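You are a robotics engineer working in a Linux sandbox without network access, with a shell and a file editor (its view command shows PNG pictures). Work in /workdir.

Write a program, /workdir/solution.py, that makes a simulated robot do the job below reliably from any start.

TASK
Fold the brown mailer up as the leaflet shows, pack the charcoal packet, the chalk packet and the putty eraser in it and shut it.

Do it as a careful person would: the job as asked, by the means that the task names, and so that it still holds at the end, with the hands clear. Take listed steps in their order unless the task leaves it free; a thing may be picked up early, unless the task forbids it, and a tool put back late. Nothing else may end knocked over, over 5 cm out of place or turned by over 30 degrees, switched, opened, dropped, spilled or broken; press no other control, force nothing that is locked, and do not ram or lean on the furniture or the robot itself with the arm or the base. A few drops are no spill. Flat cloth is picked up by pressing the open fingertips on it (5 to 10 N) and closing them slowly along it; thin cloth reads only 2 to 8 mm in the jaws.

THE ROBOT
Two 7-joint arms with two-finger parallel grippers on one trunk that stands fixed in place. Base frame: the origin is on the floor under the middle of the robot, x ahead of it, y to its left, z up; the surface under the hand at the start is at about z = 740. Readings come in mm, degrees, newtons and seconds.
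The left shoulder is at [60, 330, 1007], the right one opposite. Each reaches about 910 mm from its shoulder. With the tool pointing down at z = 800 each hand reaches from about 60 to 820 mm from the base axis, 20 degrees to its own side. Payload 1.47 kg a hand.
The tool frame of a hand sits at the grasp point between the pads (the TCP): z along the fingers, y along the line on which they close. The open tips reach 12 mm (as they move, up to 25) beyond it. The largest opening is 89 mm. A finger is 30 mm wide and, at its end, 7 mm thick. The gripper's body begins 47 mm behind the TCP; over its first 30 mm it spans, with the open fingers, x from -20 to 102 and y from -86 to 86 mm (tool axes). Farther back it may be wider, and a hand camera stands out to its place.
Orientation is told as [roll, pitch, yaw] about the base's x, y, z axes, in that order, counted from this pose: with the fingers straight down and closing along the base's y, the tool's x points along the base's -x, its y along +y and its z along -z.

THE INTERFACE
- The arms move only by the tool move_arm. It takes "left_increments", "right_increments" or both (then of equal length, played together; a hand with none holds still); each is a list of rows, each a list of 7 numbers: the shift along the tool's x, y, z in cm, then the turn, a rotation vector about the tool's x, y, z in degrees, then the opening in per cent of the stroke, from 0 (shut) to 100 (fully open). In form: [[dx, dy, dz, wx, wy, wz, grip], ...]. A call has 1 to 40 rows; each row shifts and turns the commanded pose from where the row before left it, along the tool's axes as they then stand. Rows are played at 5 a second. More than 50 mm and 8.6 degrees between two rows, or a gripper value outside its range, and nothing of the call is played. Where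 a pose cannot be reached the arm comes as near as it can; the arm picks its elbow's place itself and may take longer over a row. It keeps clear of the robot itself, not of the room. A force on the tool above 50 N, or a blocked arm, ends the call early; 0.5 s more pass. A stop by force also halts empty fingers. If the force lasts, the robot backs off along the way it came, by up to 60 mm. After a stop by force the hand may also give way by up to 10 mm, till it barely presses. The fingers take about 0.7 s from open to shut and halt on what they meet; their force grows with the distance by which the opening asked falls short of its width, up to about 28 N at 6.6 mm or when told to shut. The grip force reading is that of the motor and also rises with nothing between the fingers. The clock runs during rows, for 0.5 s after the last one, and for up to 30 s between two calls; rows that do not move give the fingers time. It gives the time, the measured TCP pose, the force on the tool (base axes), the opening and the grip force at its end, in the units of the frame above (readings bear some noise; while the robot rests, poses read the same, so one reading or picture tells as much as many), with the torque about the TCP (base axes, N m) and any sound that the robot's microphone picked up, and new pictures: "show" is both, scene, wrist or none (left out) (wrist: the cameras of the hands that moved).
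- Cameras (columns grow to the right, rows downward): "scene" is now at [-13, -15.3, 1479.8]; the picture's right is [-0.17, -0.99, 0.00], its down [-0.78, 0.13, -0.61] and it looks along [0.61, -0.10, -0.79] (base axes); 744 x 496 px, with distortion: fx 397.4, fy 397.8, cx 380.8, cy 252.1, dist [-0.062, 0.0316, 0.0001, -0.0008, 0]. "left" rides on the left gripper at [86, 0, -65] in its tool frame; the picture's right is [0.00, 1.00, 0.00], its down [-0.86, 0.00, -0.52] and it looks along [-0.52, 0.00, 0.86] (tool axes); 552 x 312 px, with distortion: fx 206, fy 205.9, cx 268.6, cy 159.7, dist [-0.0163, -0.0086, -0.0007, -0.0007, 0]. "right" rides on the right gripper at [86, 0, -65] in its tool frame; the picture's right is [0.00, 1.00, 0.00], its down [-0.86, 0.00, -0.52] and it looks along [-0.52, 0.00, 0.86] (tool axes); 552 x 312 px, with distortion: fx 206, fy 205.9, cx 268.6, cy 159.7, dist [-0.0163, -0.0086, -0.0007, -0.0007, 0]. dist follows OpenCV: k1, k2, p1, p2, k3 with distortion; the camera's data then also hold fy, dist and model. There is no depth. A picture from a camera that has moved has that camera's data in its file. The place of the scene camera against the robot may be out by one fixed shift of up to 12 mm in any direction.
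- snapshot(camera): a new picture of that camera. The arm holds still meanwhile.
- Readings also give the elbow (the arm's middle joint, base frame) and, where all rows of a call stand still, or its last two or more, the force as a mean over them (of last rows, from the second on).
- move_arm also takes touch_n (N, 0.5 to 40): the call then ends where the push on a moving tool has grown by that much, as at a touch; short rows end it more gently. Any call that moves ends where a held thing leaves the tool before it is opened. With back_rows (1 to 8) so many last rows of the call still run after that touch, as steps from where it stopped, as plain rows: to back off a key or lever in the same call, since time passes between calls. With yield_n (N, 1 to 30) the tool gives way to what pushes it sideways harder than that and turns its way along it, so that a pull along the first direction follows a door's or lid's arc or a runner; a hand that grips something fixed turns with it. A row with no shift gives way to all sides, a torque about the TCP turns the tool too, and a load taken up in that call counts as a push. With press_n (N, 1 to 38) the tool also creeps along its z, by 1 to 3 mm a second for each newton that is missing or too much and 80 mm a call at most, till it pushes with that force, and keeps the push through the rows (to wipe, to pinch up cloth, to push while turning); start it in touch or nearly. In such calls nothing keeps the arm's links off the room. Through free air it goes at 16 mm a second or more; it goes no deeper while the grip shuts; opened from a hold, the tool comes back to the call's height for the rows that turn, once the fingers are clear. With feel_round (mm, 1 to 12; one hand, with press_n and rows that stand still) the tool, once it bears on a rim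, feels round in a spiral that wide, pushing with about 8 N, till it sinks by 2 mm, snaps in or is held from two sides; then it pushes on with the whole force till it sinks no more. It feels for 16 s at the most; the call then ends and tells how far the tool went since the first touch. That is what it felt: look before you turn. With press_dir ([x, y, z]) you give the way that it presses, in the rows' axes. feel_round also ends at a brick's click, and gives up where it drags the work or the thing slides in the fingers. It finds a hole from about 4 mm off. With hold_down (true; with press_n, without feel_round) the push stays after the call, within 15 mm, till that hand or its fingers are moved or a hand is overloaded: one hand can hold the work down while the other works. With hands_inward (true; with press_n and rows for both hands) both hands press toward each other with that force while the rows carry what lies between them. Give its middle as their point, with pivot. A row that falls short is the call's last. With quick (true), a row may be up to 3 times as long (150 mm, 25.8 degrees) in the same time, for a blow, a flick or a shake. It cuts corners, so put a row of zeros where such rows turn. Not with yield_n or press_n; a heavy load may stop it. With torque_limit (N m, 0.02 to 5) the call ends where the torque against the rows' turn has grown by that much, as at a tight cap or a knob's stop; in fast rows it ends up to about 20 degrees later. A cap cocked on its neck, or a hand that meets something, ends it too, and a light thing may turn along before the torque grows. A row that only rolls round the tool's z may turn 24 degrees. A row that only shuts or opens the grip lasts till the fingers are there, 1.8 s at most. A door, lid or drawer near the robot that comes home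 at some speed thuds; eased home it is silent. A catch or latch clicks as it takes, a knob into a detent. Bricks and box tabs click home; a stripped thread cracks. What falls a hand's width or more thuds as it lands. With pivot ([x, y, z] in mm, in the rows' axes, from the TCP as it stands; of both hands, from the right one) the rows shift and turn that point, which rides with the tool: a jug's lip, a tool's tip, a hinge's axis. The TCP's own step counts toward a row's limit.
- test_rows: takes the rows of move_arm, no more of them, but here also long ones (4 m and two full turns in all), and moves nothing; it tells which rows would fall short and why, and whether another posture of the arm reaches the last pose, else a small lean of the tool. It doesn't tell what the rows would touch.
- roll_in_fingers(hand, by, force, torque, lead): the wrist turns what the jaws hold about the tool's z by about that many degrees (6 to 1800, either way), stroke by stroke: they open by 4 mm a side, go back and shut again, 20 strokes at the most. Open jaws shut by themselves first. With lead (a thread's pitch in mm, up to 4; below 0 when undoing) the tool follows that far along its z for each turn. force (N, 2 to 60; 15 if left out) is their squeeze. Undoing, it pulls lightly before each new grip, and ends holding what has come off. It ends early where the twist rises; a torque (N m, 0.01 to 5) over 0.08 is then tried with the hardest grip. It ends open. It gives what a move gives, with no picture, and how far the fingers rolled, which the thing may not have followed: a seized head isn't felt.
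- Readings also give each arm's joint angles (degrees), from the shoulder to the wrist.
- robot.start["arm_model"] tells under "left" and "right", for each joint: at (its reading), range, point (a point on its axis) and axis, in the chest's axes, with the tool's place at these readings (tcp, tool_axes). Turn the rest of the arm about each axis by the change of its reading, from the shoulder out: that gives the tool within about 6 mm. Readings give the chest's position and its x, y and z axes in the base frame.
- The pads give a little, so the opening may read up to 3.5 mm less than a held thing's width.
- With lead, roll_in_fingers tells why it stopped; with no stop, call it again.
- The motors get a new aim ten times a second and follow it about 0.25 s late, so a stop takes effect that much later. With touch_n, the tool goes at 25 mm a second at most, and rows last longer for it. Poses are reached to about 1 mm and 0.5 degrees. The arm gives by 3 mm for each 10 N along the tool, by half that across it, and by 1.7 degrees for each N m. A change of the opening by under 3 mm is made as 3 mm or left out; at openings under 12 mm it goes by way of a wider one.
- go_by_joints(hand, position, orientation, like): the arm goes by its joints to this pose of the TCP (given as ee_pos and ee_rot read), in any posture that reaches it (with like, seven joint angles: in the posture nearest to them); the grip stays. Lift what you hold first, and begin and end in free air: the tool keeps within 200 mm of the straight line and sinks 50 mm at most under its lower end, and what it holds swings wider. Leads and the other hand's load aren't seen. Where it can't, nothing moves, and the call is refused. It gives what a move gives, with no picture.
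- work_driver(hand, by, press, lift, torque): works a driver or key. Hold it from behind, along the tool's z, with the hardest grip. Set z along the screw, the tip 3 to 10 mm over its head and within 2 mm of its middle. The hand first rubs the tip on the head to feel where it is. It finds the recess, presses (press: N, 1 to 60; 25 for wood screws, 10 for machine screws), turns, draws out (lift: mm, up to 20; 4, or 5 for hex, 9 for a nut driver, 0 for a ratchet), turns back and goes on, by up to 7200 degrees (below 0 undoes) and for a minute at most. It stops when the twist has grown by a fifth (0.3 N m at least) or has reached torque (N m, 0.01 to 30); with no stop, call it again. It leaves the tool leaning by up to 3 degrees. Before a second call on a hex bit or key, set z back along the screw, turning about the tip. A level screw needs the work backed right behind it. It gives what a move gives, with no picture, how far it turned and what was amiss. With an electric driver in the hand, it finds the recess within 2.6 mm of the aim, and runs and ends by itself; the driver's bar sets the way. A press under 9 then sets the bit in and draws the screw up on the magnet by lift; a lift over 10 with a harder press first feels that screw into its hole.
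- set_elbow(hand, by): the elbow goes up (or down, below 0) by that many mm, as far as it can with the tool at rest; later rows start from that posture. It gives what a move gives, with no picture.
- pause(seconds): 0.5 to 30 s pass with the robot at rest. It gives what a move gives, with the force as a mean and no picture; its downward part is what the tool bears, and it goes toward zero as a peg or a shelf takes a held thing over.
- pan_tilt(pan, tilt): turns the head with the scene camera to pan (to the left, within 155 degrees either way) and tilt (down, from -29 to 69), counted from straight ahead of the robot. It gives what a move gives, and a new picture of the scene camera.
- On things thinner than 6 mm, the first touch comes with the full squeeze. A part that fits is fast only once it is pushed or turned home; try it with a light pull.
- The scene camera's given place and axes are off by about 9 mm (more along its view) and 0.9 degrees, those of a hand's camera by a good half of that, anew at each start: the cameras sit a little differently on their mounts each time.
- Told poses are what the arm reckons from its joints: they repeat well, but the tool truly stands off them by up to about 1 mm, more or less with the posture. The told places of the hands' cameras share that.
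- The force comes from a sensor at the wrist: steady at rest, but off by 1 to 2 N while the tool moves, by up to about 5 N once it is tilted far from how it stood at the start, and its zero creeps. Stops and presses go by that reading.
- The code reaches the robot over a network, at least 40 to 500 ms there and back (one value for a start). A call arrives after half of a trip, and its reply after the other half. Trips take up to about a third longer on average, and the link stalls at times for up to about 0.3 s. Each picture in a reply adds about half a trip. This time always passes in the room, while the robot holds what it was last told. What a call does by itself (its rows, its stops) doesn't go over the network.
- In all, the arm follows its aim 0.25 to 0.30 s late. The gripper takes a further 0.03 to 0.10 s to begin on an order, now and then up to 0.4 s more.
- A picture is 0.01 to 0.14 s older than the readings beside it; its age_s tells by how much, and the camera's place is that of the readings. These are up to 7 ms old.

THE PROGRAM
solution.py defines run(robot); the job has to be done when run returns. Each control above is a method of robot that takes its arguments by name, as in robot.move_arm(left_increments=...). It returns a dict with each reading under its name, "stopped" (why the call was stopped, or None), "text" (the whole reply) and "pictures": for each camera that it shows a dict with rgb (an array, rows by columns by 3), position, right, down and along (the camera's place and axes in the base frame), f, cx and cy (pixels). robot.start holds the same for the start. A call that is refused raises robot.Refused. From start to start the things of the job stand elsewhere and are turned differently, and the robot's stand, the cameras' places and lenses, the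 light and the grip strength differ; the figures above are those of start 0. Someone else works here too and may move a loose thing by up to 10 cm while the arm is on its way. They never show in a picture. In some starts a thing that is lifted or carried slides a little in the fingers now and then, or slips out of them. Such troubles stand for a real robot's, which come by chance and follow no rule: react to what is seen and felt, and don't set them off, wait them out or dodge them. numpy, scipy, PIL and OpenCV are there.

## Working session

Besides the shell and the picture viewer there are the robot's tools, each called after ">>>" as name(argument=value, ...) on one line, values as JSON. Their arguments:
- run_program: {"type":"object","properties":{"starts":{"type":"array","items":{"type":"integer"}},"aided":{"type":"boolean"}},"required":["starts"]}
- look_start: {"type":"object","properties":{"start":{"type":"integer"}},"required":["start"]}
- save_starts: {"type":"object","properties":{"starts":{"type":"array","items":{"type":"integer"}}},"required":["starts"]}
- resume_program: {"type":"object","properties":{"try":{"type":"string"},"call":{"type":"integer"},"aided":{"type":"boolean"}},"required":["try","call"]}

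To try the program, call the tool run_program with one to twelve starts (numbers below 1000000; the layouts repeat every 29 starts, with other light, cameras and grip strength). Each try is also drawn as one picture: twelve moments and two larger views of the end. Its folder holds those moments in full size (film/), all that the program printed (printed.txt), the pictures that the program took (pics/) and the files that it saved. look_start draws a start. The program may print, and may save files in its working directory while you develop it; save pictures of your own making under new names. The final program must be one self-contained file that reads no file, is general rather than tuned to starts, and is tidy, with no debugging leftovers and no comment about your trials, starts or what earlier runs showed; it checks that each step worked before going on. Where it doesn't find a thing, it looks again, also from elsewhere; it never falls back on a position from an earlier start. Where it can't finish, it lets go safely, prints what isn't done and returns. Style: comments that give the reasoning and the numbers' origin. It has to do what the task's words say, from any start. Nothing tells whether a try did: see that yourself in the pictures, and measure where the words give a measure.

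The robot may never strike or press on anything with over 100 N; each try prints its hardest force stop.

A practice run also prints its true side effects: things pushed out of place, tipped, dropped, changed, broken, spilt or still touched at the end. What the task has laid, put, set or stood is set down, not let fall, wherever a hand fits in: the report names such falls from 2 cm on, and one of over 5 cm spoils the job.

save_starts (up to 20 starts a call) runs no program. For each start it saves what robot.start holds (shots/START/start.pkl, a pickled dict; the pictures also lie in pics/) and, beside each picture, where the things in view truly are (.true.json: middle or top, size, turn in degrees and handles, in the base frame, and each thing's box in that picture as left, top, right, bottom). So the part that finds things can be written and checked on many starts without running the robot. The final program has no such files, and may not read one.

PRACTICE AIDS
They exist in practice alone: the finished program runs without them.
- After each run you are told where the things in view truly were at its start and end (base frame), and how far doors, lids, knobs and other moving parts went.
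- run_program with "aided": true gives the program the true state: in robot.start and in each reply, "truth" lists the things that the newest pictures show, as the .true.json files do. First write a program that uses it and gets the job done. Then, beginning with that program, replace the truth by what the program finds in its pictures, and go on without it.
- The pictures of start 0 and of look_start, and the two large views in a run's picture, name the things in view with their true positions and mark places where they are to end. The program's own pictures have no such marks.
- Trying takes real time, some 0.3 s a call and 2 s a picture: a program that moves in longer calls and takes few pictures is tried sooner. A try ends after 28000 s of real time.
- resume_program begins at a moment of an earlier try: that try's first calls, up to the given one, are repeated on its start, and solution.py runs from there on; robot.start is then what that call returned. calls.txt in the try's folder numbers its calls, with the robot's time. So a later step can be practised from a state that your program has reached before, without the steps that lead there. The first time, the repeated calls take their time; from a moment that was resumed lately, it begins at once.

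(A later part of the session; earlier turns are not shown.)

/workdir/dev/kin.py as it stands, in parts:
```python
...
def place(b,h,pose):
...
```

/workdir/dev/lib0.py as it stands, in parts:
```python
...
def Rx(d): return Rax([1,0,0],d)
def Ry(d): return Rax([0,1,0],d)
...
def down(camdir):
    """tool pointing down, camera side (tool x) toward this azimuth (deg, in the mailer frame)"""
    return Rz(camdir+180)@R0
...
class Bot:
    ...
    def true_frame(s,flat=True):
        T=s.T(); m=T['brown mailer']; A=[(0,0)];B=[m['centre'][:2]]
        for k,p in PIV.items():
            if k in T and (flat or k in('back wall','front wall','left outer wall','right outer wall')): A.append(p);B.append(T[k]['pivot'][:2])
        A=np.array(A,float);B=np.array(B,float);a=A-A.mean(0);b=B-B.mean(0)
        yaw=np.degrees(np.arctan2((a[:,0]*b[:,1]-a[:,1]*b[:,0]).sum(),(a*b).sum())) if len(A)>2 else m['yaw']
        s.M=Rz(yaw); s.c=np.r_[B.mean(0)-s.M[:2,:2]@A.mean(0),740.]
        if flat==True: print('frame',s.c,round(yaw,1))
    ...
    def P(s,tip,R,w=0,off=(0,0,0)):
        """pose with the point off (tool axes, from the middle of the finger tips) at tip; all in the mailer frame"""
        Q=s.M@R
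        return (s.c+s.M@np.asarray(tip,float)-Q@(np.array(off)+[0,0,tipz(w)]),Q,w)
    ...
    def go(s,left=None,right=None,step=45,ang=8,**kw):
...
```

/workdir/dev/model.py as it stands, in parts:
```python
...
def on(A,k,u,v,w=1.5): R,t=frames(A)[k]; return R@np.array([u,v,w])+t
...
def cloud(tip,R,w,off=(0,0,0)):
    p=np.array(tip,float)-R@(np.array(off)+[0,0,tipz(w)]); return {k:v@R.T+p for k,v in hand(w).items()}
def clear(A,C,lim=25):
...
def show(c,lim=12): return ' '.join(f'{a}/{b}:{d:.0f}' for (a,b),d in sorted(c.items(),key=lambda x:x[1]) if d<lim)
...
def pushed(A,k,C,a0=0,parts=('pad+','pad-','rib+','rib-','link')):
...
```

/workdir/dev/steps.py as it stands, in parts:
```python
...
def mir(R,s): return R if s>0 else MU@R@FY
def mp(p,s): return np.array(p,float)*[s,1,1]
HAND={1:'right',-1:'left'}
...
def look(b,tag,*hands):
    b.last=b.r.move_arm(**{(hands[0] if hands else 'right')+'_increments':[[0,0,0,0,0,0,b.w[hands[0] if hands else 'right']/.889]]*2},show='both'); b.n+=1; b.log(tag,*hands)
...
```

```bash
cd /workdir && ls && cat dev/lib0.py && cat dev/steps.py
```

```text
dev
mk.sh
pics
runs
shots
solution.py
start0
tab.py
v.png
import numpy as np, cv2, json, pickle, re
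from scipy.spatial.transform import Rotation as Rot
np.set_printoptions(precision=1,suppress=True,linewidth=200)
R0=np.diag([-1.,1.,-1.])
def rot_of(rpy): return Rot.from_euler('xyz',rpy,degrees=True).as_matrix()@R0
def rpy_of(R): return Rot.from_matrix(R@R0).as_euler('xyz',degrees=True)
def Rax(ax,deg):
    ax=np.asarray(ax,float); return Rot.from_rotvec(ax/np.linalg.norm(ax)*np.radians(deg)).as_matrix()
def Rx(d): return Rax([1,0,0],d)
def Ry(d): return Rax([0,1,0],d)
def Rz(d): return Rax([0,0,1],d)
def tipz(w): return -29.9+np.sqrt(55**2-(w/2-9)**2)
def down(camdir):
    """tool pointing down, camera side (tool x) toward this azimuth (deg, in the mailer frame)"""
    return Rz(camdir+180)@R0
PIV={'back wall':(0,51.5),'front wall':(0,-51.5),'left outer wall':(-93.2,0),'right outer wall':(93.2,0),'lid':(0,124.5),'tuck flap':(0,224),
 'left back ear':(-89.9,88.8),'right back ear':(89.9,88.8),'left front ear':(-89.9,-88.7),'right front ear':(89.9,-88.7),'left wall top':(-166.3,0),'right wall top':(166.3,0),
 'left inner wall':(-173,0),'right inner wall':(173,0),'left lid wing':(-82,172.8),'right lid wing':(82,172.8)}
SHORT={'back wall':'B','front wall':'F','left outer wall':'LO','right outer wall':'RO','lid':'Lid','tuck flap':'Tuck','left back ear':'LBe','right back ear':'RBe','left front ear':'LFe','right front ear':'RFe','left wall top':'LT','right wall top':'RT','left inner wall':'LI','right inner wall':'RI','left lid wing':'LW','right lid wing':'RW'}
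class Bot:
    def __init__(s,robot):
        s.r=robot; s.last=robot.start; s.n=0
        if 'arm_model' not in robot.start: robot.start['arm_model']=pickle.load(open('/workdir/shots/27/start.pkl','rb'))['arm_model']; print('no arm model')
        s.w={h:robot.start[h+'_grip_width'] for h in('left','right')}
        s.cmd={h:s.meas(h) for h in s.w}
        s.M=np.eye(3); s.c=np.zeros(3)
    def T(s): return {t['name'].replace('brown mailer ',''):t for t in s.last['truth']}
    def true_frame(s,flat=True):
        T=s.T(); m=T['brown mailer']; A=[(0,0)];B=[m['centre'][:2]]
        for k,p in PIV.items():
            if k in T and (flat or k in('back wall','front wall','left outer wall','right outer wall')): A.append(p);B.append(T[k]['pivot'][:2])
        A=np.array(A,float);B=np.array(B,float);a=A-A.mean(0);b=B-B.mean(0)
        yaw=np.degrees(np.arctan2((a[:,0]*b[:,1]-a[:,1]*b[:,0]).sum(),(a*b).sum())) if len(A)>2 else m['yaw']
        s.M=Rz(yaw); s.c=np.r_[B.mean(0)-s.M[:2,:2]@A.mean(0),740.]
        if flat==True: print('frame',s.c,round(yaw,1))
    def meas(s,h): return np.array(s.last[h+'_ee_pos']),rot_of(s.last[h+'_ee_rot'])
    def P(s,tip,R,w=0,off=(0,0,0)):
        """pose with the point off (tool axes, from the middle of the finger tips) at tip; all in the mailer frame"""
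        Q=s.M@R
        return (s.c+s.M@np.asarray(tip,float)-Q@(np.array(off)+[0,0,tipz(w)]),Q,w)
    def tip(s,h,off=(0,0,0)):
        p,R=s.meas(h); return s.M.T@(p+R@(np.array(off)+[0,0,tipz(s.last[h+'_grip_width'])])-s.c)
    def F(s,h): return s.M.T@np.array(s.last[h+'_contact_force'])
    def counts(s,h,way,step,ang):
        p,R=s.cmd[h]; out=[]
        for q,Q,w in way:
            out.append(int(max(1,np.ceil(np.linalg.norm(q-p)/step-1e-6),np.ceil(np.degrees(Rot.from_matrix(R.T@Q).magnitude())/ang-1e-6)))); p,R=q,Q
        return out
    def rows(s,h,way,ns):
        p,R=s.cmd[h]; out=[]; w0=s.w[h]
        for (q,Q,w),n in zip(way,ns):
            rv=Rot.from_matrix(R.T@Q).as_rotvec(degrees=True); d=(q-p)/n
            for i in range(n):
                out.append([float(x) for x in [*(R.T@d/10),*(rv/n),np.clip((w0+(w-w0)*(i+1)/n)/.889,0,100)]]); R=R@Rot.from_rotvec(rv/n,degrees=True).as_matrix()
            p=q;w0=w
        return out
    def go(s,left=None,right=None,step=45,ang=8,**kw):
        ways={h:([w] if isinstance(w,tuple) else list(w)) for h,w in(('left',left),('right',right)) if w is not None}
        for attempt in range(6):
            ns=np.max([s.counts(h,w,step,ang) for h,w in ways.items()],0)
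            rows={h:s.rows(h,w,ns) for h,w in ways.items()}
            for i in range(0,ns.sum(),40):
                s.last=s.r.move_arm(**{h+'_increments':r[i:i+40] for h,r in rows.items()},**kw); s.n+=1
                if s.last['stopped'] or 'out of reach' in s.last['text']: break
            if 'left the tool' not in (s.last['stopped'] or ''): break
            row=i+int(re.search(r'stopped in row (\d+)',s.last['text'])[1]); k=int(np.searchsorted(np.cumsum(ns),row)); print('   resume',row,s.last['stopped'][:60])
            for h in ways: s.cmd[h]=s.meas(h); s.w[h]=rows[h][row-1][6]*.889; ways[h]=ways[h][k:]
        for h,w in ways.items():
            s.w[h]=w[-1][2]; p,R=s.meas(h)
            e=np.linalg.norm(p-w[-1][0]); ea=np.degrees(Rot.from_matrix(R.T@w[-1][1]).magnitude())
            if s.last['stopped'] or 'press_n' in kw or 'out of reach' in s.last['text']: s.cmd[h]=(p,R)
            else:
                s.cmd[h]=w[-1][:2]
                if e>12 or ea>3: print('OFF',h,round(e,1),round(ea,1))
        s.extra()
        return s.last
    def extra(s):
        for l in s.last['text'].split('\n'):
            if not l.startswith(('time:','left_','right_','chest','head pan','left joints allow','right joints allow')): print('   >',l[:60] if 'as was asked' in l else l[:300])
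    def log(s,tag,*hands):
        T=s.T() if 'truth' in s.last else {}
        print(f'[{s.n}]',tag,*[f'{h[0]}:{s.tip(h)} F{s.F(h)}' for h in hands],' '.join(f"{SHORT[k]}={T[k]['now']:.0f}" for k in SHORT if k in T and abs(T[k]['now'])>=.5), s.M.T@(np.array(T['brown mailer']['centre'])-s.c) if 'brown mailer' in T else '')

    def still(s,h,n=3,**kw): return s.go(**{h:[(*s.cmd[h],s.w[h])]*n},**kw)
    def hold(s,h,n=15,d=(0,0,-1)):
        s.still(h,5,press_n=n,hold_down=True,press_dir=[float(x) for x in s.cmd[h][1].T@s.M@np.array(d,float)])
    def dir(s,h,d): return [float(x) for x in s.cmd[h][1].T@s.M@(np.array(d,float)/np.linalg.norm(d))]
MU=np.diag([-1.,1,1]); FY=np.diag([1.,-1,1])
def mir(R,s): return R if s>0 else MU@R@FY
def mp(p,s): return np.array(p,float)*[s,1,1]
HAND={1:'right',-1:'left'}
def hold(b,h,tip,R,w,N,up=(0,0,110),go=True):
    drop=(cloudlow(R,w)); tip=np.array(tip,float)+[0,0,drop]
    if go: place(b,h,b.P(tip+up,R,w))
    b.go(**{h:[b.P(tip+[0,0,25],R,w),b.P(tip+[0,0,1],R,w)]},step=30)
    kw=dict(press_n=N,hold_down=True,press_dir=b.dir(h,[0,0,-1]))
    b.still(h,6,**kw)
    for i in range(2):
        f=np.array(b.last[h+'_contact_force'])*[1,1,0]
        if np.linalg.norm(f)<2.5: break
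        p,Q=b.cmd[h]; b.go(**{h:[(p+.7*f,Q,w)]*4},**kw)
    print('hold',h,b.tip(h),b.F(h))
def cloudlow(R,w): return abs(R[2,0])*12+abs(R[2,1])*(w/2+5)
def away(b,h,d):
    p,Q=b.meas(h); b.cmd[h]=(p,Q); b.go(**{h:[(p+b.M@np.array(x,float),Q,b.w[h]) for x in (d if np.ndim(d)>1 else [d])]},step=30)
def look(b,tag,*hands):
    b.last=b.r.move_arm(**{(hands[0] if hands else 'right')+'_increments':[[0,0,0,0,0,0,b.w[hands[0] if hands else 'right']/.889]]*2},show='both'); b.n+=1; b.log(tag,*hands)
def lift_front(b):
    hold(b,'left',(26,80,3),lean(165,40,0),0,32)
    R=Rx(4)@down(0); off=(0,44.4,0); U=30; h='right'
    P=lambda t,R=R:b.P(t,R,88.9,off)
    place(b,'right',P([U+30,-135,120]))
    b.go(right=[P([U,-133,60]),P([U,-133,6])],show='both'); b.true_frame(2)
    b.go(right=P([U,-130,3]))
    b.go(right=P([U,-130,-4]),touch_n=2,step=1.5); z=b.tip('right',off)[2]; print(z)
    b.go(right=[P([U,-130,z-.5]),P([U,-113,z-.5])]+[P([U,-51.5-(61.5-a*.08)*np.cos(np.radians(a)),z+(61.5-a*.08)*np.sin(np.radians(a))+.08*a]) for a in range(5,51,5)],step=4); look(b,'lifted',h)
    away(b,h,(0,-40,0)); look(b,'rest',h); b.true_frame(2)
def prebend(b):
    h='right'; hb=np.array([0,51.5,1.5]); U=30; off=(0,-6,0); P=lambda t,a=30:b.P(t,Rx(a)@down(0),0,off)
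    b.go(right=[b.P([U,-130,110],Rx(15)@down(0),88.9,(0,44,0)),P([U,-135,110]),P([U,-135,30]),P([U,-130,8]),P([U,-108,8])],step=15); look(b,'under',h)
    pt=lambda be:hb+Rx(-be)@(on(dict(F=35),'F',U,-51.5-55,0)-hb)
    b.go(right=[P(pt(x),30-x/3) for x in range(0,46,5)],step=10); look(b,'prebent',h)
    b.go(right=[P(pt(x),30-x/3) for x in range(40,4,-5)]+[P([U,-140,30])],step=10); look(b,'rest',h)
    away(b,'left',[(0,0,20),(-10,0,70)]); look(b,'rest')
def front(b):
    h='right'; U=30; off=(0,-6,0); P=lambda t,a=30:b.P(t,Rx(a)@down(0),0,off)
    R=lean(160,45,0); b.go(left=b.P((10,30,70),R))
    hold(b,'left',(10,34,3),R,0,25,go=False); look(b,'held',h); b.true_frame(2)
    Rr=lambda a:np.interp(a,[20,130],[30,8]); pt=lambda a:on(dict(F=a),'F',U,-51.5-55,0)
    b.go(right=[P([U,-130,8]),P([U,-108,8])]+[P(pt(a),Rr(a)) for a in range(32,137,8)],step=8); look(b,'over',h)
    b.last=b.r.pause(seconds=25)
    b.go(right=[P(pt(a),Rr(a)) for a in range(128,50,-12)],step=12); look(b,'rest',h); b.true_frame(2)
    away(b,h,[(0,-15,60),(100,0,140)]); away(b,'left',[(0,0,30),(-80,0,130)])
def back(b):
    hold(b,'right',(185,0,3),lean(0,25,0),88.9,20); look(b,'held'); b.true_frame(2)
    R=lean(180,55,0); pt=lambda a,u=-55:on(dict(B=a),'Tuck',u,248,-8)
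    place(b,'left',b.P([-150,255,130],R))
    b.go(left=[b.P([-110,255,16],R),b.P([-62,255,16],R)],step=20); look(b,'under','left')
    b.go(left=[b.P(pt(a),R) for a in range(15,141,5)],step=20); look(b,'over','left')
    b.last=b.r.pause(seconds=25)
    b.go(left=[b.P(pt(a),R) for a in range(130,55,-10)],step=25); away(b,'left',(-120,0,0)); look(b,'rest','left')
```

```bash
cd /workdir && cat dev/kin.py && cat dev/model.py && cat mk.sh && tail -8 runs/025_start27/calls.txt && cat runs/025_start27/printed.txt | tail -30
```

```text
def skew(a): return np.array([[0,-a[2],a[1]],[a[2],0,-a[0]],[-a[1],a[0],0]])
def rotvec(R):
    v=np.array([R[2,1]-R[1,2],R[0,2]-R[2,0],R[1,0]-R[0,1]])/2; s=np.linalg.norm(v); c=(np.trace(R)-1)/2
    if s<1e-6 and c<0: return Rot.from_matrix(R).as_rotvec()
    return v*(np.arctan2(s,c)/s if s>1e-9 else 1)
class Arm:
    def __init__(s,start,h):
        m=start['arm_model'][h]; C=np.array(start['chest axes']).T; o=np.array(start['chest position'])
        s.h=h; s.side=1 if h=='left' else -1
        s.q0=np.radians(m['at']); s.lim=np.radians(m['range']); s.pt=np.array(m['point'])@C.T+o; ax=np.array(m['axis'])@C.T
        s.ax=ax/np.linalg.norm(ax,axis=1)[:,None]; s.K=np.array([skew(a) for a in s.ax]); s.K2=s.K@s.K
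        s.tcp=C@m['tcp']+o; s.R=C@np.array(m['tool_axes']).T
    def fk(s,q):
        d=q-s.q0; E=np.eye(3)+np.sin(d)[:,None,None]*s.K+(1-np.cos(d))[:,None,None]*s.K2
        R=np.eye(3);t=np.zeros(3);P=np.empty((7,3));A=np.empty((7,3))
        for i in range(7):
            P[i]=R@s.pt[i]+t; A[i]=R@s.ax[i]; R=R@E[i]; t=P[i]-R@s.pt[i]
        return R@s.tcp+t,R@s.R,P,A
    def ik(s,p,R,q,iters=40):
        q=q.copy()
        for _ in range(iters):
            x,Q,P,A=s.fk(q); e=np.r_[(p-x)/300,rotvec(R@Q.T)]
            if np.abs(e).max()<1e-3: return q
            J=np.vstack([np.cross(A,x-P).T/300,A.T]); d=J.T@np.linalg.solve(J@J.T+1e-3*np.eye(6),e)
            q+=d*min(1,.5/np.abs(d).max())
        return None
    def margin(s,q): return np.degrees(np.minimum(q-s.lim[:,0],s.lim[:,1]-q))
    def solutions(s,p,R,n=40):
        rng=np.random.default_rng(0); out=[]
        for _ in range(n):
            q=s.ik(p,R,rng.uniform(s.lim[:,0],s.lim[:,1]))
            if q is None: continue
            q=(q+np.pi)%(2*np.pi)-np.pi
            if s.margin(q).min()>0: out.append(q)
        return out
def posture_cost(a,q):
    x,R,P,A=a.fk(q); m=a.margin(q)
    axis=P[4]-P[0]; axis/=np.linalg.norm(axis); e=P[3]-P[0]; e-=axis*(e@axis)
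    up=np.array([0,0,1.])-axis*axis[2]; up/=np.linalg.norm(up); out=np.cross(up,axis)*a.side
    sw=np.degrees(np.arctan2(e@out,e@up))
    return ((sw-45)/25)**2+(np.maximum(0,35-m)**2).sum()/200+(max(0,20-abs(np.degrees(q[1])))/20)**2+(max(0,25-np.degrees(q[5]))/20)**2
def best_posture(a,p,R,now):
    S=a.solutions(p,R,80)
    return min(S,key=lambda q:posture_cost(a,q)+0.05*np.abs(q-now).sum())
def place(b,h,pose):
    b.cmd[h]=b.meas(h) if np.linalg.norm(b.last[h+'_contact_force'])<2 else b.cmd[h]
    a=Arm(b.r.start,h) if not hasattr(b,'arms') else b.arms[h]
    q=best_posture(a,pose[0],pose[1],np.radians(b.last[h+'_joint angles']))
    if abs(b.w[h]-pose[2])>1: b.go(**{h:(*b.cmd[h],pose[2])})
    b.last=b.r.go_by_joints(hand=h,position=[float(x) for x in pose[0]],orientation=[float(x) for x in rpy_of(pose[1])],like=[float(x) for x in np.degrees(q)]); b.n+=1
    b.cmd[h]=b.meas(h); b.extra()
    b.cmd[h]=b.meas(h)
import numpy as np,cv2
exec(open('/workdir/dev/lib0.py').read().split('PIV=')[0])
def mirror(p): return [(-u,v) for u,v in p][::-1]
def rect(u0,u1,v0,v1): return [(u0,v0),(u1,v0),(u1,v1),(u0,v1)]
EAR=[(89.9,54.8),(138,54.8),(138,107),(114,122.6),(89.9,122.6)]
WING=[(82,128.8),(103,132.7),(118,141),(133,154),(147,171),(147,196),(82,217)]
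PAN={'base':(None,None,None,rect(-93.2,93.2,-51.5,51.5)),
 'F':('base',(0,-51.5),(-1,0,0),rect(-89.9,89.9,-124.3,-51.5)),'B':('base',(0,51.5),(1,0,0),rect(-89.9,89.9,51.5,124.5)),
 'Lid':('B',(0,124.5),(1,0,0),rect(-82,82,124.5,224)),'Tuck':('Lid',(0,224),(1,0,0),[(-78,224),(78,224),(78,276),(64,291),(-64,291),(-78,276)])}
for n,s in(('R',1),('L',-1)):
    m=(lambda p:p) if s>0 else mirror; ax=(0,-s,0)
    PAN[n+'Be']=('B',(s*89.9,0),ax,m(EAR)); PAN[n+'Fe']=('F',(s*89.9,0),ax,m([(u,-v) for u,v in EAR][::-1])); PAN[n+'W']=('Lid',(s*82,0),ax,m(WING))
    PAN[n+'O']=('base',(s*93.2,0),ax,m(rect(93.2,166.3,-53.2,53.2))); PAN[n+'T']=(n+'O',(s*166.3,0),ax,m(rect(166.3,173,-49.7,49.7)))
    PAN[n+'I']=(n+'T',(s*173,0),ax,m([(173,-49.7),(244.7,-46),(244.7,46),(173,49.7)]))
def frames(A):
    fr={}
    for k,(par,h,ax,poly) in PAN.items():
        if par is None: fr[k]=(np.eye(3),np.zeros(3)); continue
        R,t=fr[par]; Q=Rax(ax,A.get(k,0)); h=np.array([*h,1.5]); fr[k]=(R@Q,t+R@(h-Q@h))
    return fr
def on(A,k,u,v,w=1.5): R,t=frames(A)[k]; return R@np.array([u,v,w])+t
def hexa(c,step=3.):
    c=np.array(c,float).reshape(2,2,2,3); n=[int(np.ceil(np.linalg.norm(np.diff(c,axis=i),axis=-1).max()/step))+1 for i in range(3)]
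    g=np.stack(np.meshgrid(*[np.linspace(0,1,k) for k in n],indexing='ij'),-1).reshape(-1,3); g=g[((g==0)|(g==1)).any(1)]
    W=[np.stack([1-g[:,i],g[:,i]],1) for i in range(3)]
    return np.einsum('ni,nj,nk,ijkl->nl',*W,c)
def box(x0,x1,y0,y1,z0,z1,step=3.): return hexa([(x,y,z) for x in(x0,x1) for y in(y0,y1) for z in(z0,z1)],step)
def bar(p,q,r,x,step=4.):
    p=np.array(p,float);q=np.array(q,float);d=(q-p)/np.linalg.norm(q-p);n=np.array([-d[1],d[0]])*r
    return hexa([(xx,*(e+s*n)) for xx in(-x,x) for e in(p-d*r*.5,q+d*r*.5) for s in(-1,1)],step)
_H={}
def hand(w):
    w=round(w)
    if w in _H: return _H[w]
    g=w/2; tz=tipz(w); a=np.arcsin((g-9)/55); F={}
    piv=np.array([35+55*np.sin(a),-90.9+55*np.cos(a)]); b=a+np.radians(26); el=np.array([35+47*np.sin(b),-90.9+47*np.cos(b)+0]); el=np.array([np.interp(w,[0,35,60,89],[44,58,67,76]),np.interp(w,[0,35,60,89],[-39,-45,-52,-62])])
    pad=np.vstack([box(-15,15,g,g+6,tz-39,tz-4,2.5),box(-12,12,g,g+5,tz-4,tz,2)]); rib=box(-8,8,g+6,g+12,tz-39,tz-10)
    link=np.vstack([bar((g+9,tz-43),piv,6,8),bar(piv,el,5.5,7),bar(el,(35,-85),5.5,7),bar((g+8,tz-43),(20,-76),6,13)])
    fl=np.array([1,-1,1])
    F['pad+'],F['pad-'],F['rib+'],F['rib-']=pad,pad*fl,rib,rib*fl; F['link']=np.vstack([link,link*fl])
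    F['body']=np.vstack([hexa([(s*x,t*y,z) for s in(-1,1) for t in(-1,1) for x,y,z in((23,48,-45),(36,44,-150))],6),box(-55,-33,-16,16,-115,-78,5)])
    th=np.linspace(0,2*np.pi,40); F['wrist']=np.array([(45*np.cos(t),45*np.sin(t),z) for t in th for z in np.arange(-150,-270,-10)])
    Q=Ry(-31); F['cam']=np.vstack([box(-13,13,-13,13,-13,13,4)@Q.T+[88,0,-78],hexa([(x+dx,y,z+dz) for x,z in((36,-112),(80,-85)) for y in(-6,6) for dx,dz in((-2,4),(2,-4))],5)])
    _H[w]=F; return F
def pdist(P,poly):
    poly=np.array(poly,float); E=np.roll(poly,-1,0)-poly; D=P[:,None,:2]-poly
    t=np.clip((D*E).sum(-1)/(E*E).sum(-1),0,1); d=np.linalg.norm(D-t[...,None]*E,axis=-1).min(1)
    ins=((E[:,0]*D[...,1]-E[:,1]*D[...,0])>=0).all(1); h=np.abs(P[:,2]-1.5)-1.5
    return np.where(ins,np.maximum(h,-d),np.hypot(d,np.maximum(h,0)))
def cloud(tip,R,w,off=(0,0,0)):
    p=np.array(tip,float)-R@(np.array(off)+[0,0,tipz(w)]); return {k:v@R.T+p for k,v in hand(w).items()}
def clear(A,C,lim=25):
    fr=frames(A); out={}
    for part,P in C.items():
        if P[:,2].min()<lim: out[part,'table']=P[:,2].min()
        for k,(R,t) in fr.items():
            L=(P-t)@R; q=np.array(PAN[k][3]); m=(np.abs(L[:,2]-1.5)<lim)&(L[:,:2]>q.min(0)-lim).all(1)&(L[:,:2]<q.max(0)+lim).all(1)
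            if m.any():
                d=pdist(L[m],PAN[k][3]).min()
                if d<lim: out[part,k]=d
    return out
def hh(C1,C2):
    from scipy.spatial import cKDTree
    return cKDTree(np.vstack(list(C1.values()))).query(np.vstack(list(C2.values())))[0].min()
def show(c,lim=12): return ' '.join(f'{a}/{b}:{d:.0f}' for (a,b),d in sorted(c.items(),key=lambda x:x[1]) if d<lim)
def lean(az,deg,cam):
    "hand leaning toward azimuth az (its body on that side), camera side toward cam before leaning"
    a=np.radians(az); return Rax([-np.sin(a),np.cos(a),0],deg)@down(cam)
def draw(A,Cs,views=((0,0),(90,0),(0,90)),s=1.1,size=(400,330),c=(0,20,110)):
    ims=[]
    for az,el in views:
        V=Rx(el)@Rz(-az); im=np.full((size[1],size[0],3),255,np.uint8); f=lambda P:((((np.array(P)-c)@V.T)[:,[0,2]]*[s,-s])+np.array(size)/2).astype(np.int32)
        for C,col in zip(Cs,((255,150,150),(150,200,150))):
            for x,y in f(np.vstack(list(C.values()))):
                if 0<=x<size[0] and 0<=y<size[1]: im[y,x]=col if 0 else np.array(col)*.7
        for k,(R,t) in frames(A).items(): cv2.polylines(im,[f(np.c_[PAN[k][3],np.full(len(PAN[k][3]),1.5)]@R.T+t)],True,(0,90,200),1,cv2.LINE_AA)
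        ims.append(im)
    return np.hstack(ims)
def pushed(A,k,C,a0=0,parts=('pad+','pad-','rib+','rib-','link')):
    "smallest angle from a0 up at which panel k is free of the fingers, having been swept by them"
    P=np.vstack([C[p] for p in parts]); last=None
    for a in np.arange(a0,181,2):
        R,t=frames({**A,k:a})[k]; L=(P-t)@R; m=np.abs(L[:,2]-1.5)<2.5
        hit=m.any() and pdist(L[m],PAN[k][3]).min()<.5
        if hit: last=a
        elif last is not None: return a
    return None
#!/bin/bash
(cat /workdir/dev/lib0.py /workdir/dev/kin.py; sed -n '/^def mirror/,/^def on(/p;/^def lean/,+2p' /workdir/dev/model.py; cat /workdir/dev/steps.py -) > /workdir/solution.py
48 131.2 s move_arm
49 132.3 s move_arm
50 138.6 s move_arm
51 139.8 s move_arm
52 165.7 s pause
53 169.6 s move_arm
54 172.0 s move_arm
55 174.0 s move_arm
[2] under r:[  30.2 -114.1    5.3] F[ 0.3 -2.1  0.5] B=2 F=27 LO=0 RO=0 [-0.3 -0.1  3. ]
[4] prebent r:[ 29.5 -39.4 126.9] F[-0.5 -1.5 -0.7] B=47 F=36 LO=5 RO=6 [ 0.  15.9 39. ]
[6] rest r:[  29.6 -146.    26.7] F[ 0.3 -0.1  0.6] B=18 F=23 LO=4 RO=4 [-0.2  1.9 18. ]
OFF left 19.4 1.6
[8] rest B=18 F=23 LO=1 RO=1 [-3.3 -3.  18. ]
OFF left 18.5 1.5
hold left [ 7.  26.  12.3] [ 1.1 -0.1 26.1]
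[13] held r:[  29.7 -145.9   26.7] F[ 0.2 -0.2  0.7] B=19 F=22 [-2.4 -5.   1. ]
[15] over r:[ 29.4 -19.1  41.5] F[ 0.5 -1.3  2.9] B=18 F=132 [-0.2  0.9  1. ]
[17] rest r:[ 29.4 -89.7  44.3] F[ 0.1 -0.2  0.5] B=18 F=78 [-0.2  0.9  1. ]
hold right [184.5   0.3   7.8] [-1.5  0.  19.5]
[25] held B=17 F=78 [-0.1  0.1  2. ]
[28] under l:[-61.1 256.1  16.8] F[-0.2 -0.1  0.1]  [ 0.1 -4.7  2. ]
[30] over l:[-52.7 -92.  134.3] F[-0.2  0.2  1.2] F=78 Lid=8 Tuck=0 RBe=-1 [ 0.1 -4.7  2. ]
[33] rest l:[-173.6  159.1  166.8] F[-0.  -0.4  0.4] B=78 F=78 Tuck=0 LBe=-1 RBe=-1 [ 0.1 -4.7  2. ]
```

View /workdir/runs/025_start27/film.png

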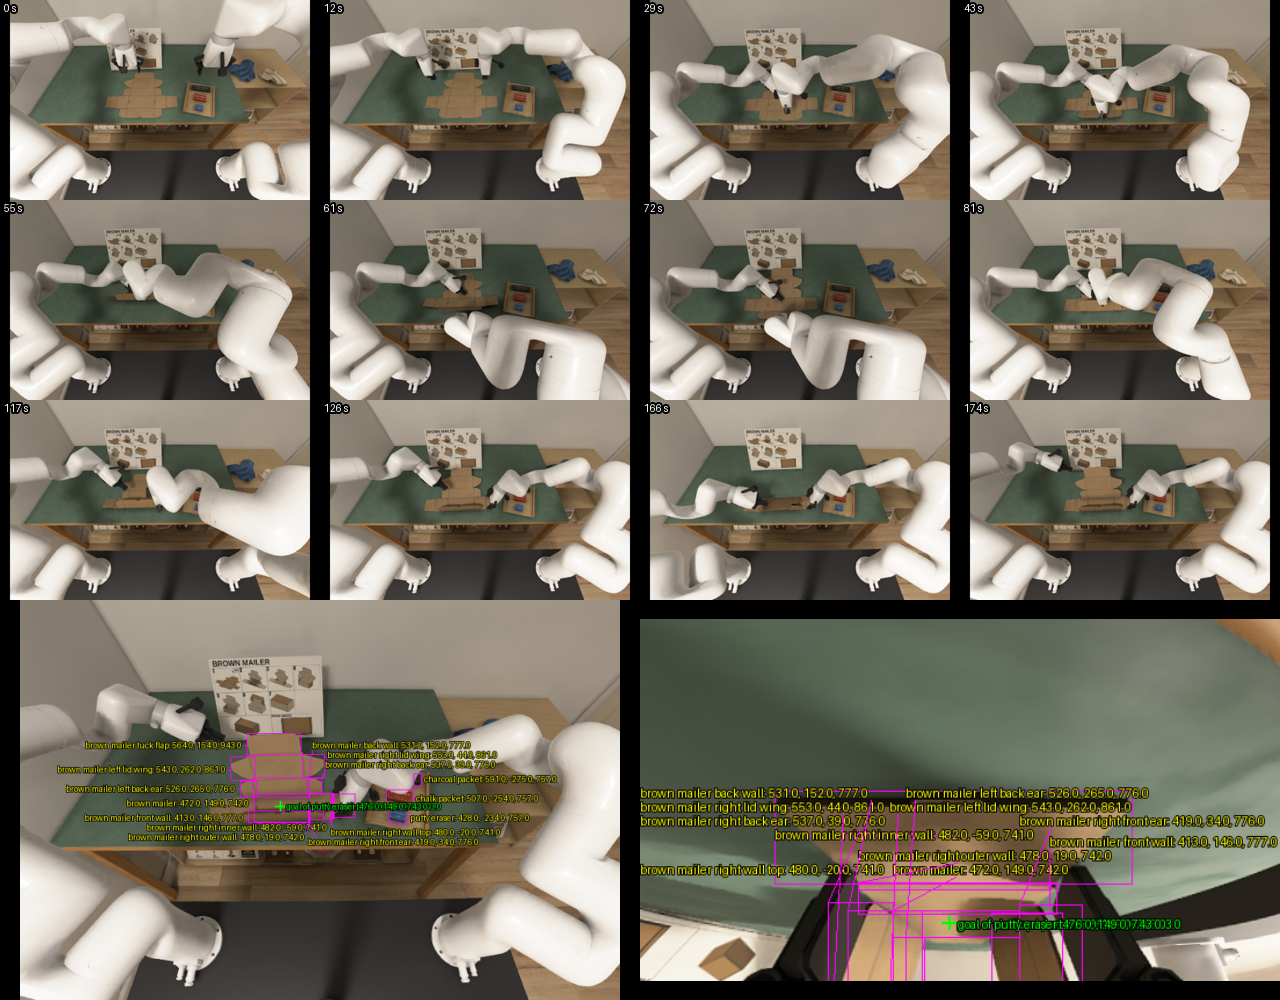

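```bash
cd /workdir && cat > dev/t.py <<'E'
exec(open('/workdir/dev/model.py').read())
A=dict(F=78,B=78)
def wp(k,u,r,n): return on(A,k,u,(51.5+r)*(1 if k=='B' else -1),1.5+n)
print('back')
R=Rx(20)@Ry(45)@down(-60)
for u,n in [(125,-25),(125,-10),(122,15),(108,35),(85,40),(66,34),(58,30),(52,26)]:
    t=wp('B',u,27,n); C=cloud(t,R,0); a=pushed(A,'RBe',C)
    print((u,n),t,a,show(clear({**A,'RBe':a or 0,'RFe':0},C),15))
print('front')
for name,R in [('up',Rx(12)@Ry(10)@down(0)),('up2',Rx(0)@Ry(15)@down(-30)),('same',Rx(20)@Ry(45)@down(-60))]:
  print(name)
  for u,n in [(125,-25),(125,-10),(122,15),(108,35),(85,40),(66,34),(58,30),(52,26)]:
    t=wp('F',u,35,n); C=cloud(t,R,0); a=pushed(A,'RFe',C)
    print((u,n),t,a,show(clear({**A,'RFe':a or 0,'RBe':0},C),15))
E
python3 dev/t.py
```

```text
back
(125, -25) [125.   81.6  22.7] None rib+/RBe:1 pad+/RBe:4 link/RBe:5 pad-/RBe:10 cam/RI:13 pad-/table:13
(125, -10) [125.   66.9  25.8] 18 rib+/RBe:2 pad+/RBe:5 link/RBe:7 pad-/RBe:11
(122, 15) [122.   42.4  31. ] 46 rib+/RBe:1 pad+/RBe:5 pad-/RBe:10 link/RBe:14
(108, 35) [108.   22.9  35.2] 76 pad+/RBe:1 rib+/RBe:3 pad-/RBe:5
(85, 40) [85.  18.  36.2] 112 pad+/RBe:1 pad-/RBe:3 rib+/RBe:9 rib-/RBe:14
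(66, 34) [66.  23.9 35. ] 140 pad-/RBe:1 pad+/RBe:1 rib-/RBe:9 rib+/RBe:13 cam/RFe:13
(58, 30) [58.  27.8 34.1] 154 pad-/RBe:2 pad+/RBe:4 cam/RFe:5 rib-/RBe:8
(52, 26) [52.  31.7 33.3] 162 cam/RFe:-1 pad-/RBe:1 pad+/RBe:4 rib-/RBe:6 pad-/B:13 body/RW:14 rib-/B:15
front
up
(125, -25) [125.  -83.2  30.5] None rib-/RFe:11 link/RFe:12
(125, -10) [125.  -68.6  33.7] 8 rib-/RFe:1 pad-/RFe:5 link/RFe:6 pad+/RFe:11
(122, 15) [122.  -44.1  38.9] 54 pad-/RFe:1 rib-/RFe:4 pad+/RFe:4 link/RFe:12 rib+/RFe:14
(108, 35) [108.  -24.5  43. ] 88 pad-/RFe:1 pad+/RFe:1 rib-/RFe:9 rib+/RFe:9 link/RFe:11
(85, 40) [ 85.  -19.7  44.1] 124 pad+/RFe:2 rib+/RFe:5 pad-/RFe:5 link/RFe:7
(66, 34) [ 66.  -25.5  42.8] 148 rib+/RFe:1 pad+/RFe:2 link/RFe:7 pad-/RFe:8 link/F:13
(58, 30) [ 58.  -29.4  42. ] 158 rib+/RFe:1 pad+/RFe:5 link/RFe:6 link/F:10 pad-/RFe:11
(52, 26) [ 52.  -33.3  41.1] 166 rib+/RFe:1 link/RFe:5 pad+/RFe:7 link/F:7 rib+/F:12 pad-/RFe:13
up2
(125, -25) [125.  -83.2  30.5] None rib-/RFe:4 pad-/RFe:4 link/RFe:7 pad+/RFe:9
(125, -10) [125.  -68.6  33.7] 20 pad-/RFe:1 rib-/RFe:4 pad+/RFe:5 link/RFe:8 rib+/RFe:14
(122, 15) [122.  -44.1  38.9] 54 pad-/RFe:1 pad+/RFe:1 rib-/RFe:8 rib+/RFe:9 link/RFe:11
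(108, 35) [108.  -24.5  43. ] 88 pad+/RFe:1 pad-/RFe:4 rib+/RFe:6 rib-/RFe:14
(85, 40) [ 85.  -19.7  44.1] 118 pad+/RFe:2 rib+/RFe:3 pad-/RFe:7
(66, 34) [ 66.  -25.5  42.8] 142 rib+/RFe:2 pad+/RFe:5 pad-/RFe:10 link/RFe:12
(58, 30) [ 58.  -29.4  42. ] 152 rib+/RFe:1 pad+/RFe:4 link/RFe:9 pad-/RFe:9
(52, 26) [ 52.  -33.3  41.1] 162 rib+/RFe:1 pad+/RFe:3 link/RFe:8 pad-/RFe:9 pad+/F:12 rib+/F:12 link/F:15
same
(125, -25) [125.  -83.2  30.5] None pad-/RFe:8 rib-/RFe:11 pad+/RFe:12
(125, -10) [125.  -68.6  33.7] 12 pad-/RFe:1 pad+/RFe:4 rib-/RFe:6 rib+/RFe:14
(122, 15) [122.  -44.1  38.9] 46 pad+/RFe:1 pad-/RFe:1 rib+/RFe:10 rib-/RFe:11
(108, 35) [108.  -24.5  43. ] 80 pad+/RFe:2 pad-/RFe:4 rib+/RFe:7
(85, 40) [ 85.  -19.7  44.1] 108 pad+/RFe:1 rib+/RFe:3 pad-/RFe:5
(66, 34) [ 66.  -25.5  42.8] 142 pad+/RFe:1 rib+/RFe:1 pad-/RFe:6 link/RFe:8 link/F:9 pad+/F:14
(58, 30) [ 58.  -29.4  42. ] 158 pad+/RFe:1 rib+/RFe:2 link/RFe:3 link/F:4 pad-/RFe:6 pad+/F:9 rib+/F:11 pad-/F:13
(52, 26) [ 52.  -33.3  41.1] 178 link/F:0 link/RFe:1 pad+/RFe:5 pad+/F:5 rib+/RFe:7 rib+/F:7 pad-/RFe:8 pad-/F:9 body/F:13 body/RFe:15
```

```bash
cd /workdir && cat >> dev/steps.py <<'E'
def wp(A,k,u,r,n): return on(A,k,u,(51.5+r)*(1 if k=='B' else -1),1.5+n)
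def ears(b,s,A=dict(F=78,B=78),wait=0):
    h=HAND[s]
    for k,r,R in (('F',33,Ry(15)@down(-30)),('B',27,Rx(20)@Ry(45)@down(-60))):
        R=mir(R,s); P=lambda u,n,up=0:b.P(mp(wp(A,k,u,r,n),s)+[0,0,up],R)
        if k=='F': place(b,h,P(150,-30,100)); b.go(**{h:[P(135,-30)]},step=30)
        else: b.go(**{h:[P(175,30,40),P(175,-32),P(125,-32)]},step=30)
        b.go(**{h:[P(125,-10),P(122,15),P(108,35),P(85,40),P(66,34)]},step=10); look(b,'ear '+k,h)
        if wait: b.last=b.r.pause(seconds=wait)
        b.go(**{h:[P(85,42),P(115,42),P(160,42,10)]},step=20); look(b,'rest',h)
E
./mk.sh <<'E'
def run(robot):
    b=Bot(robot); b.w=dict(left=0,right=88.9); look(b,'start','left'); b.true_frame(2); print(b.c,b.M[0])
    ears(b,-1,wait=10)
E
```

```text
(no output)
```

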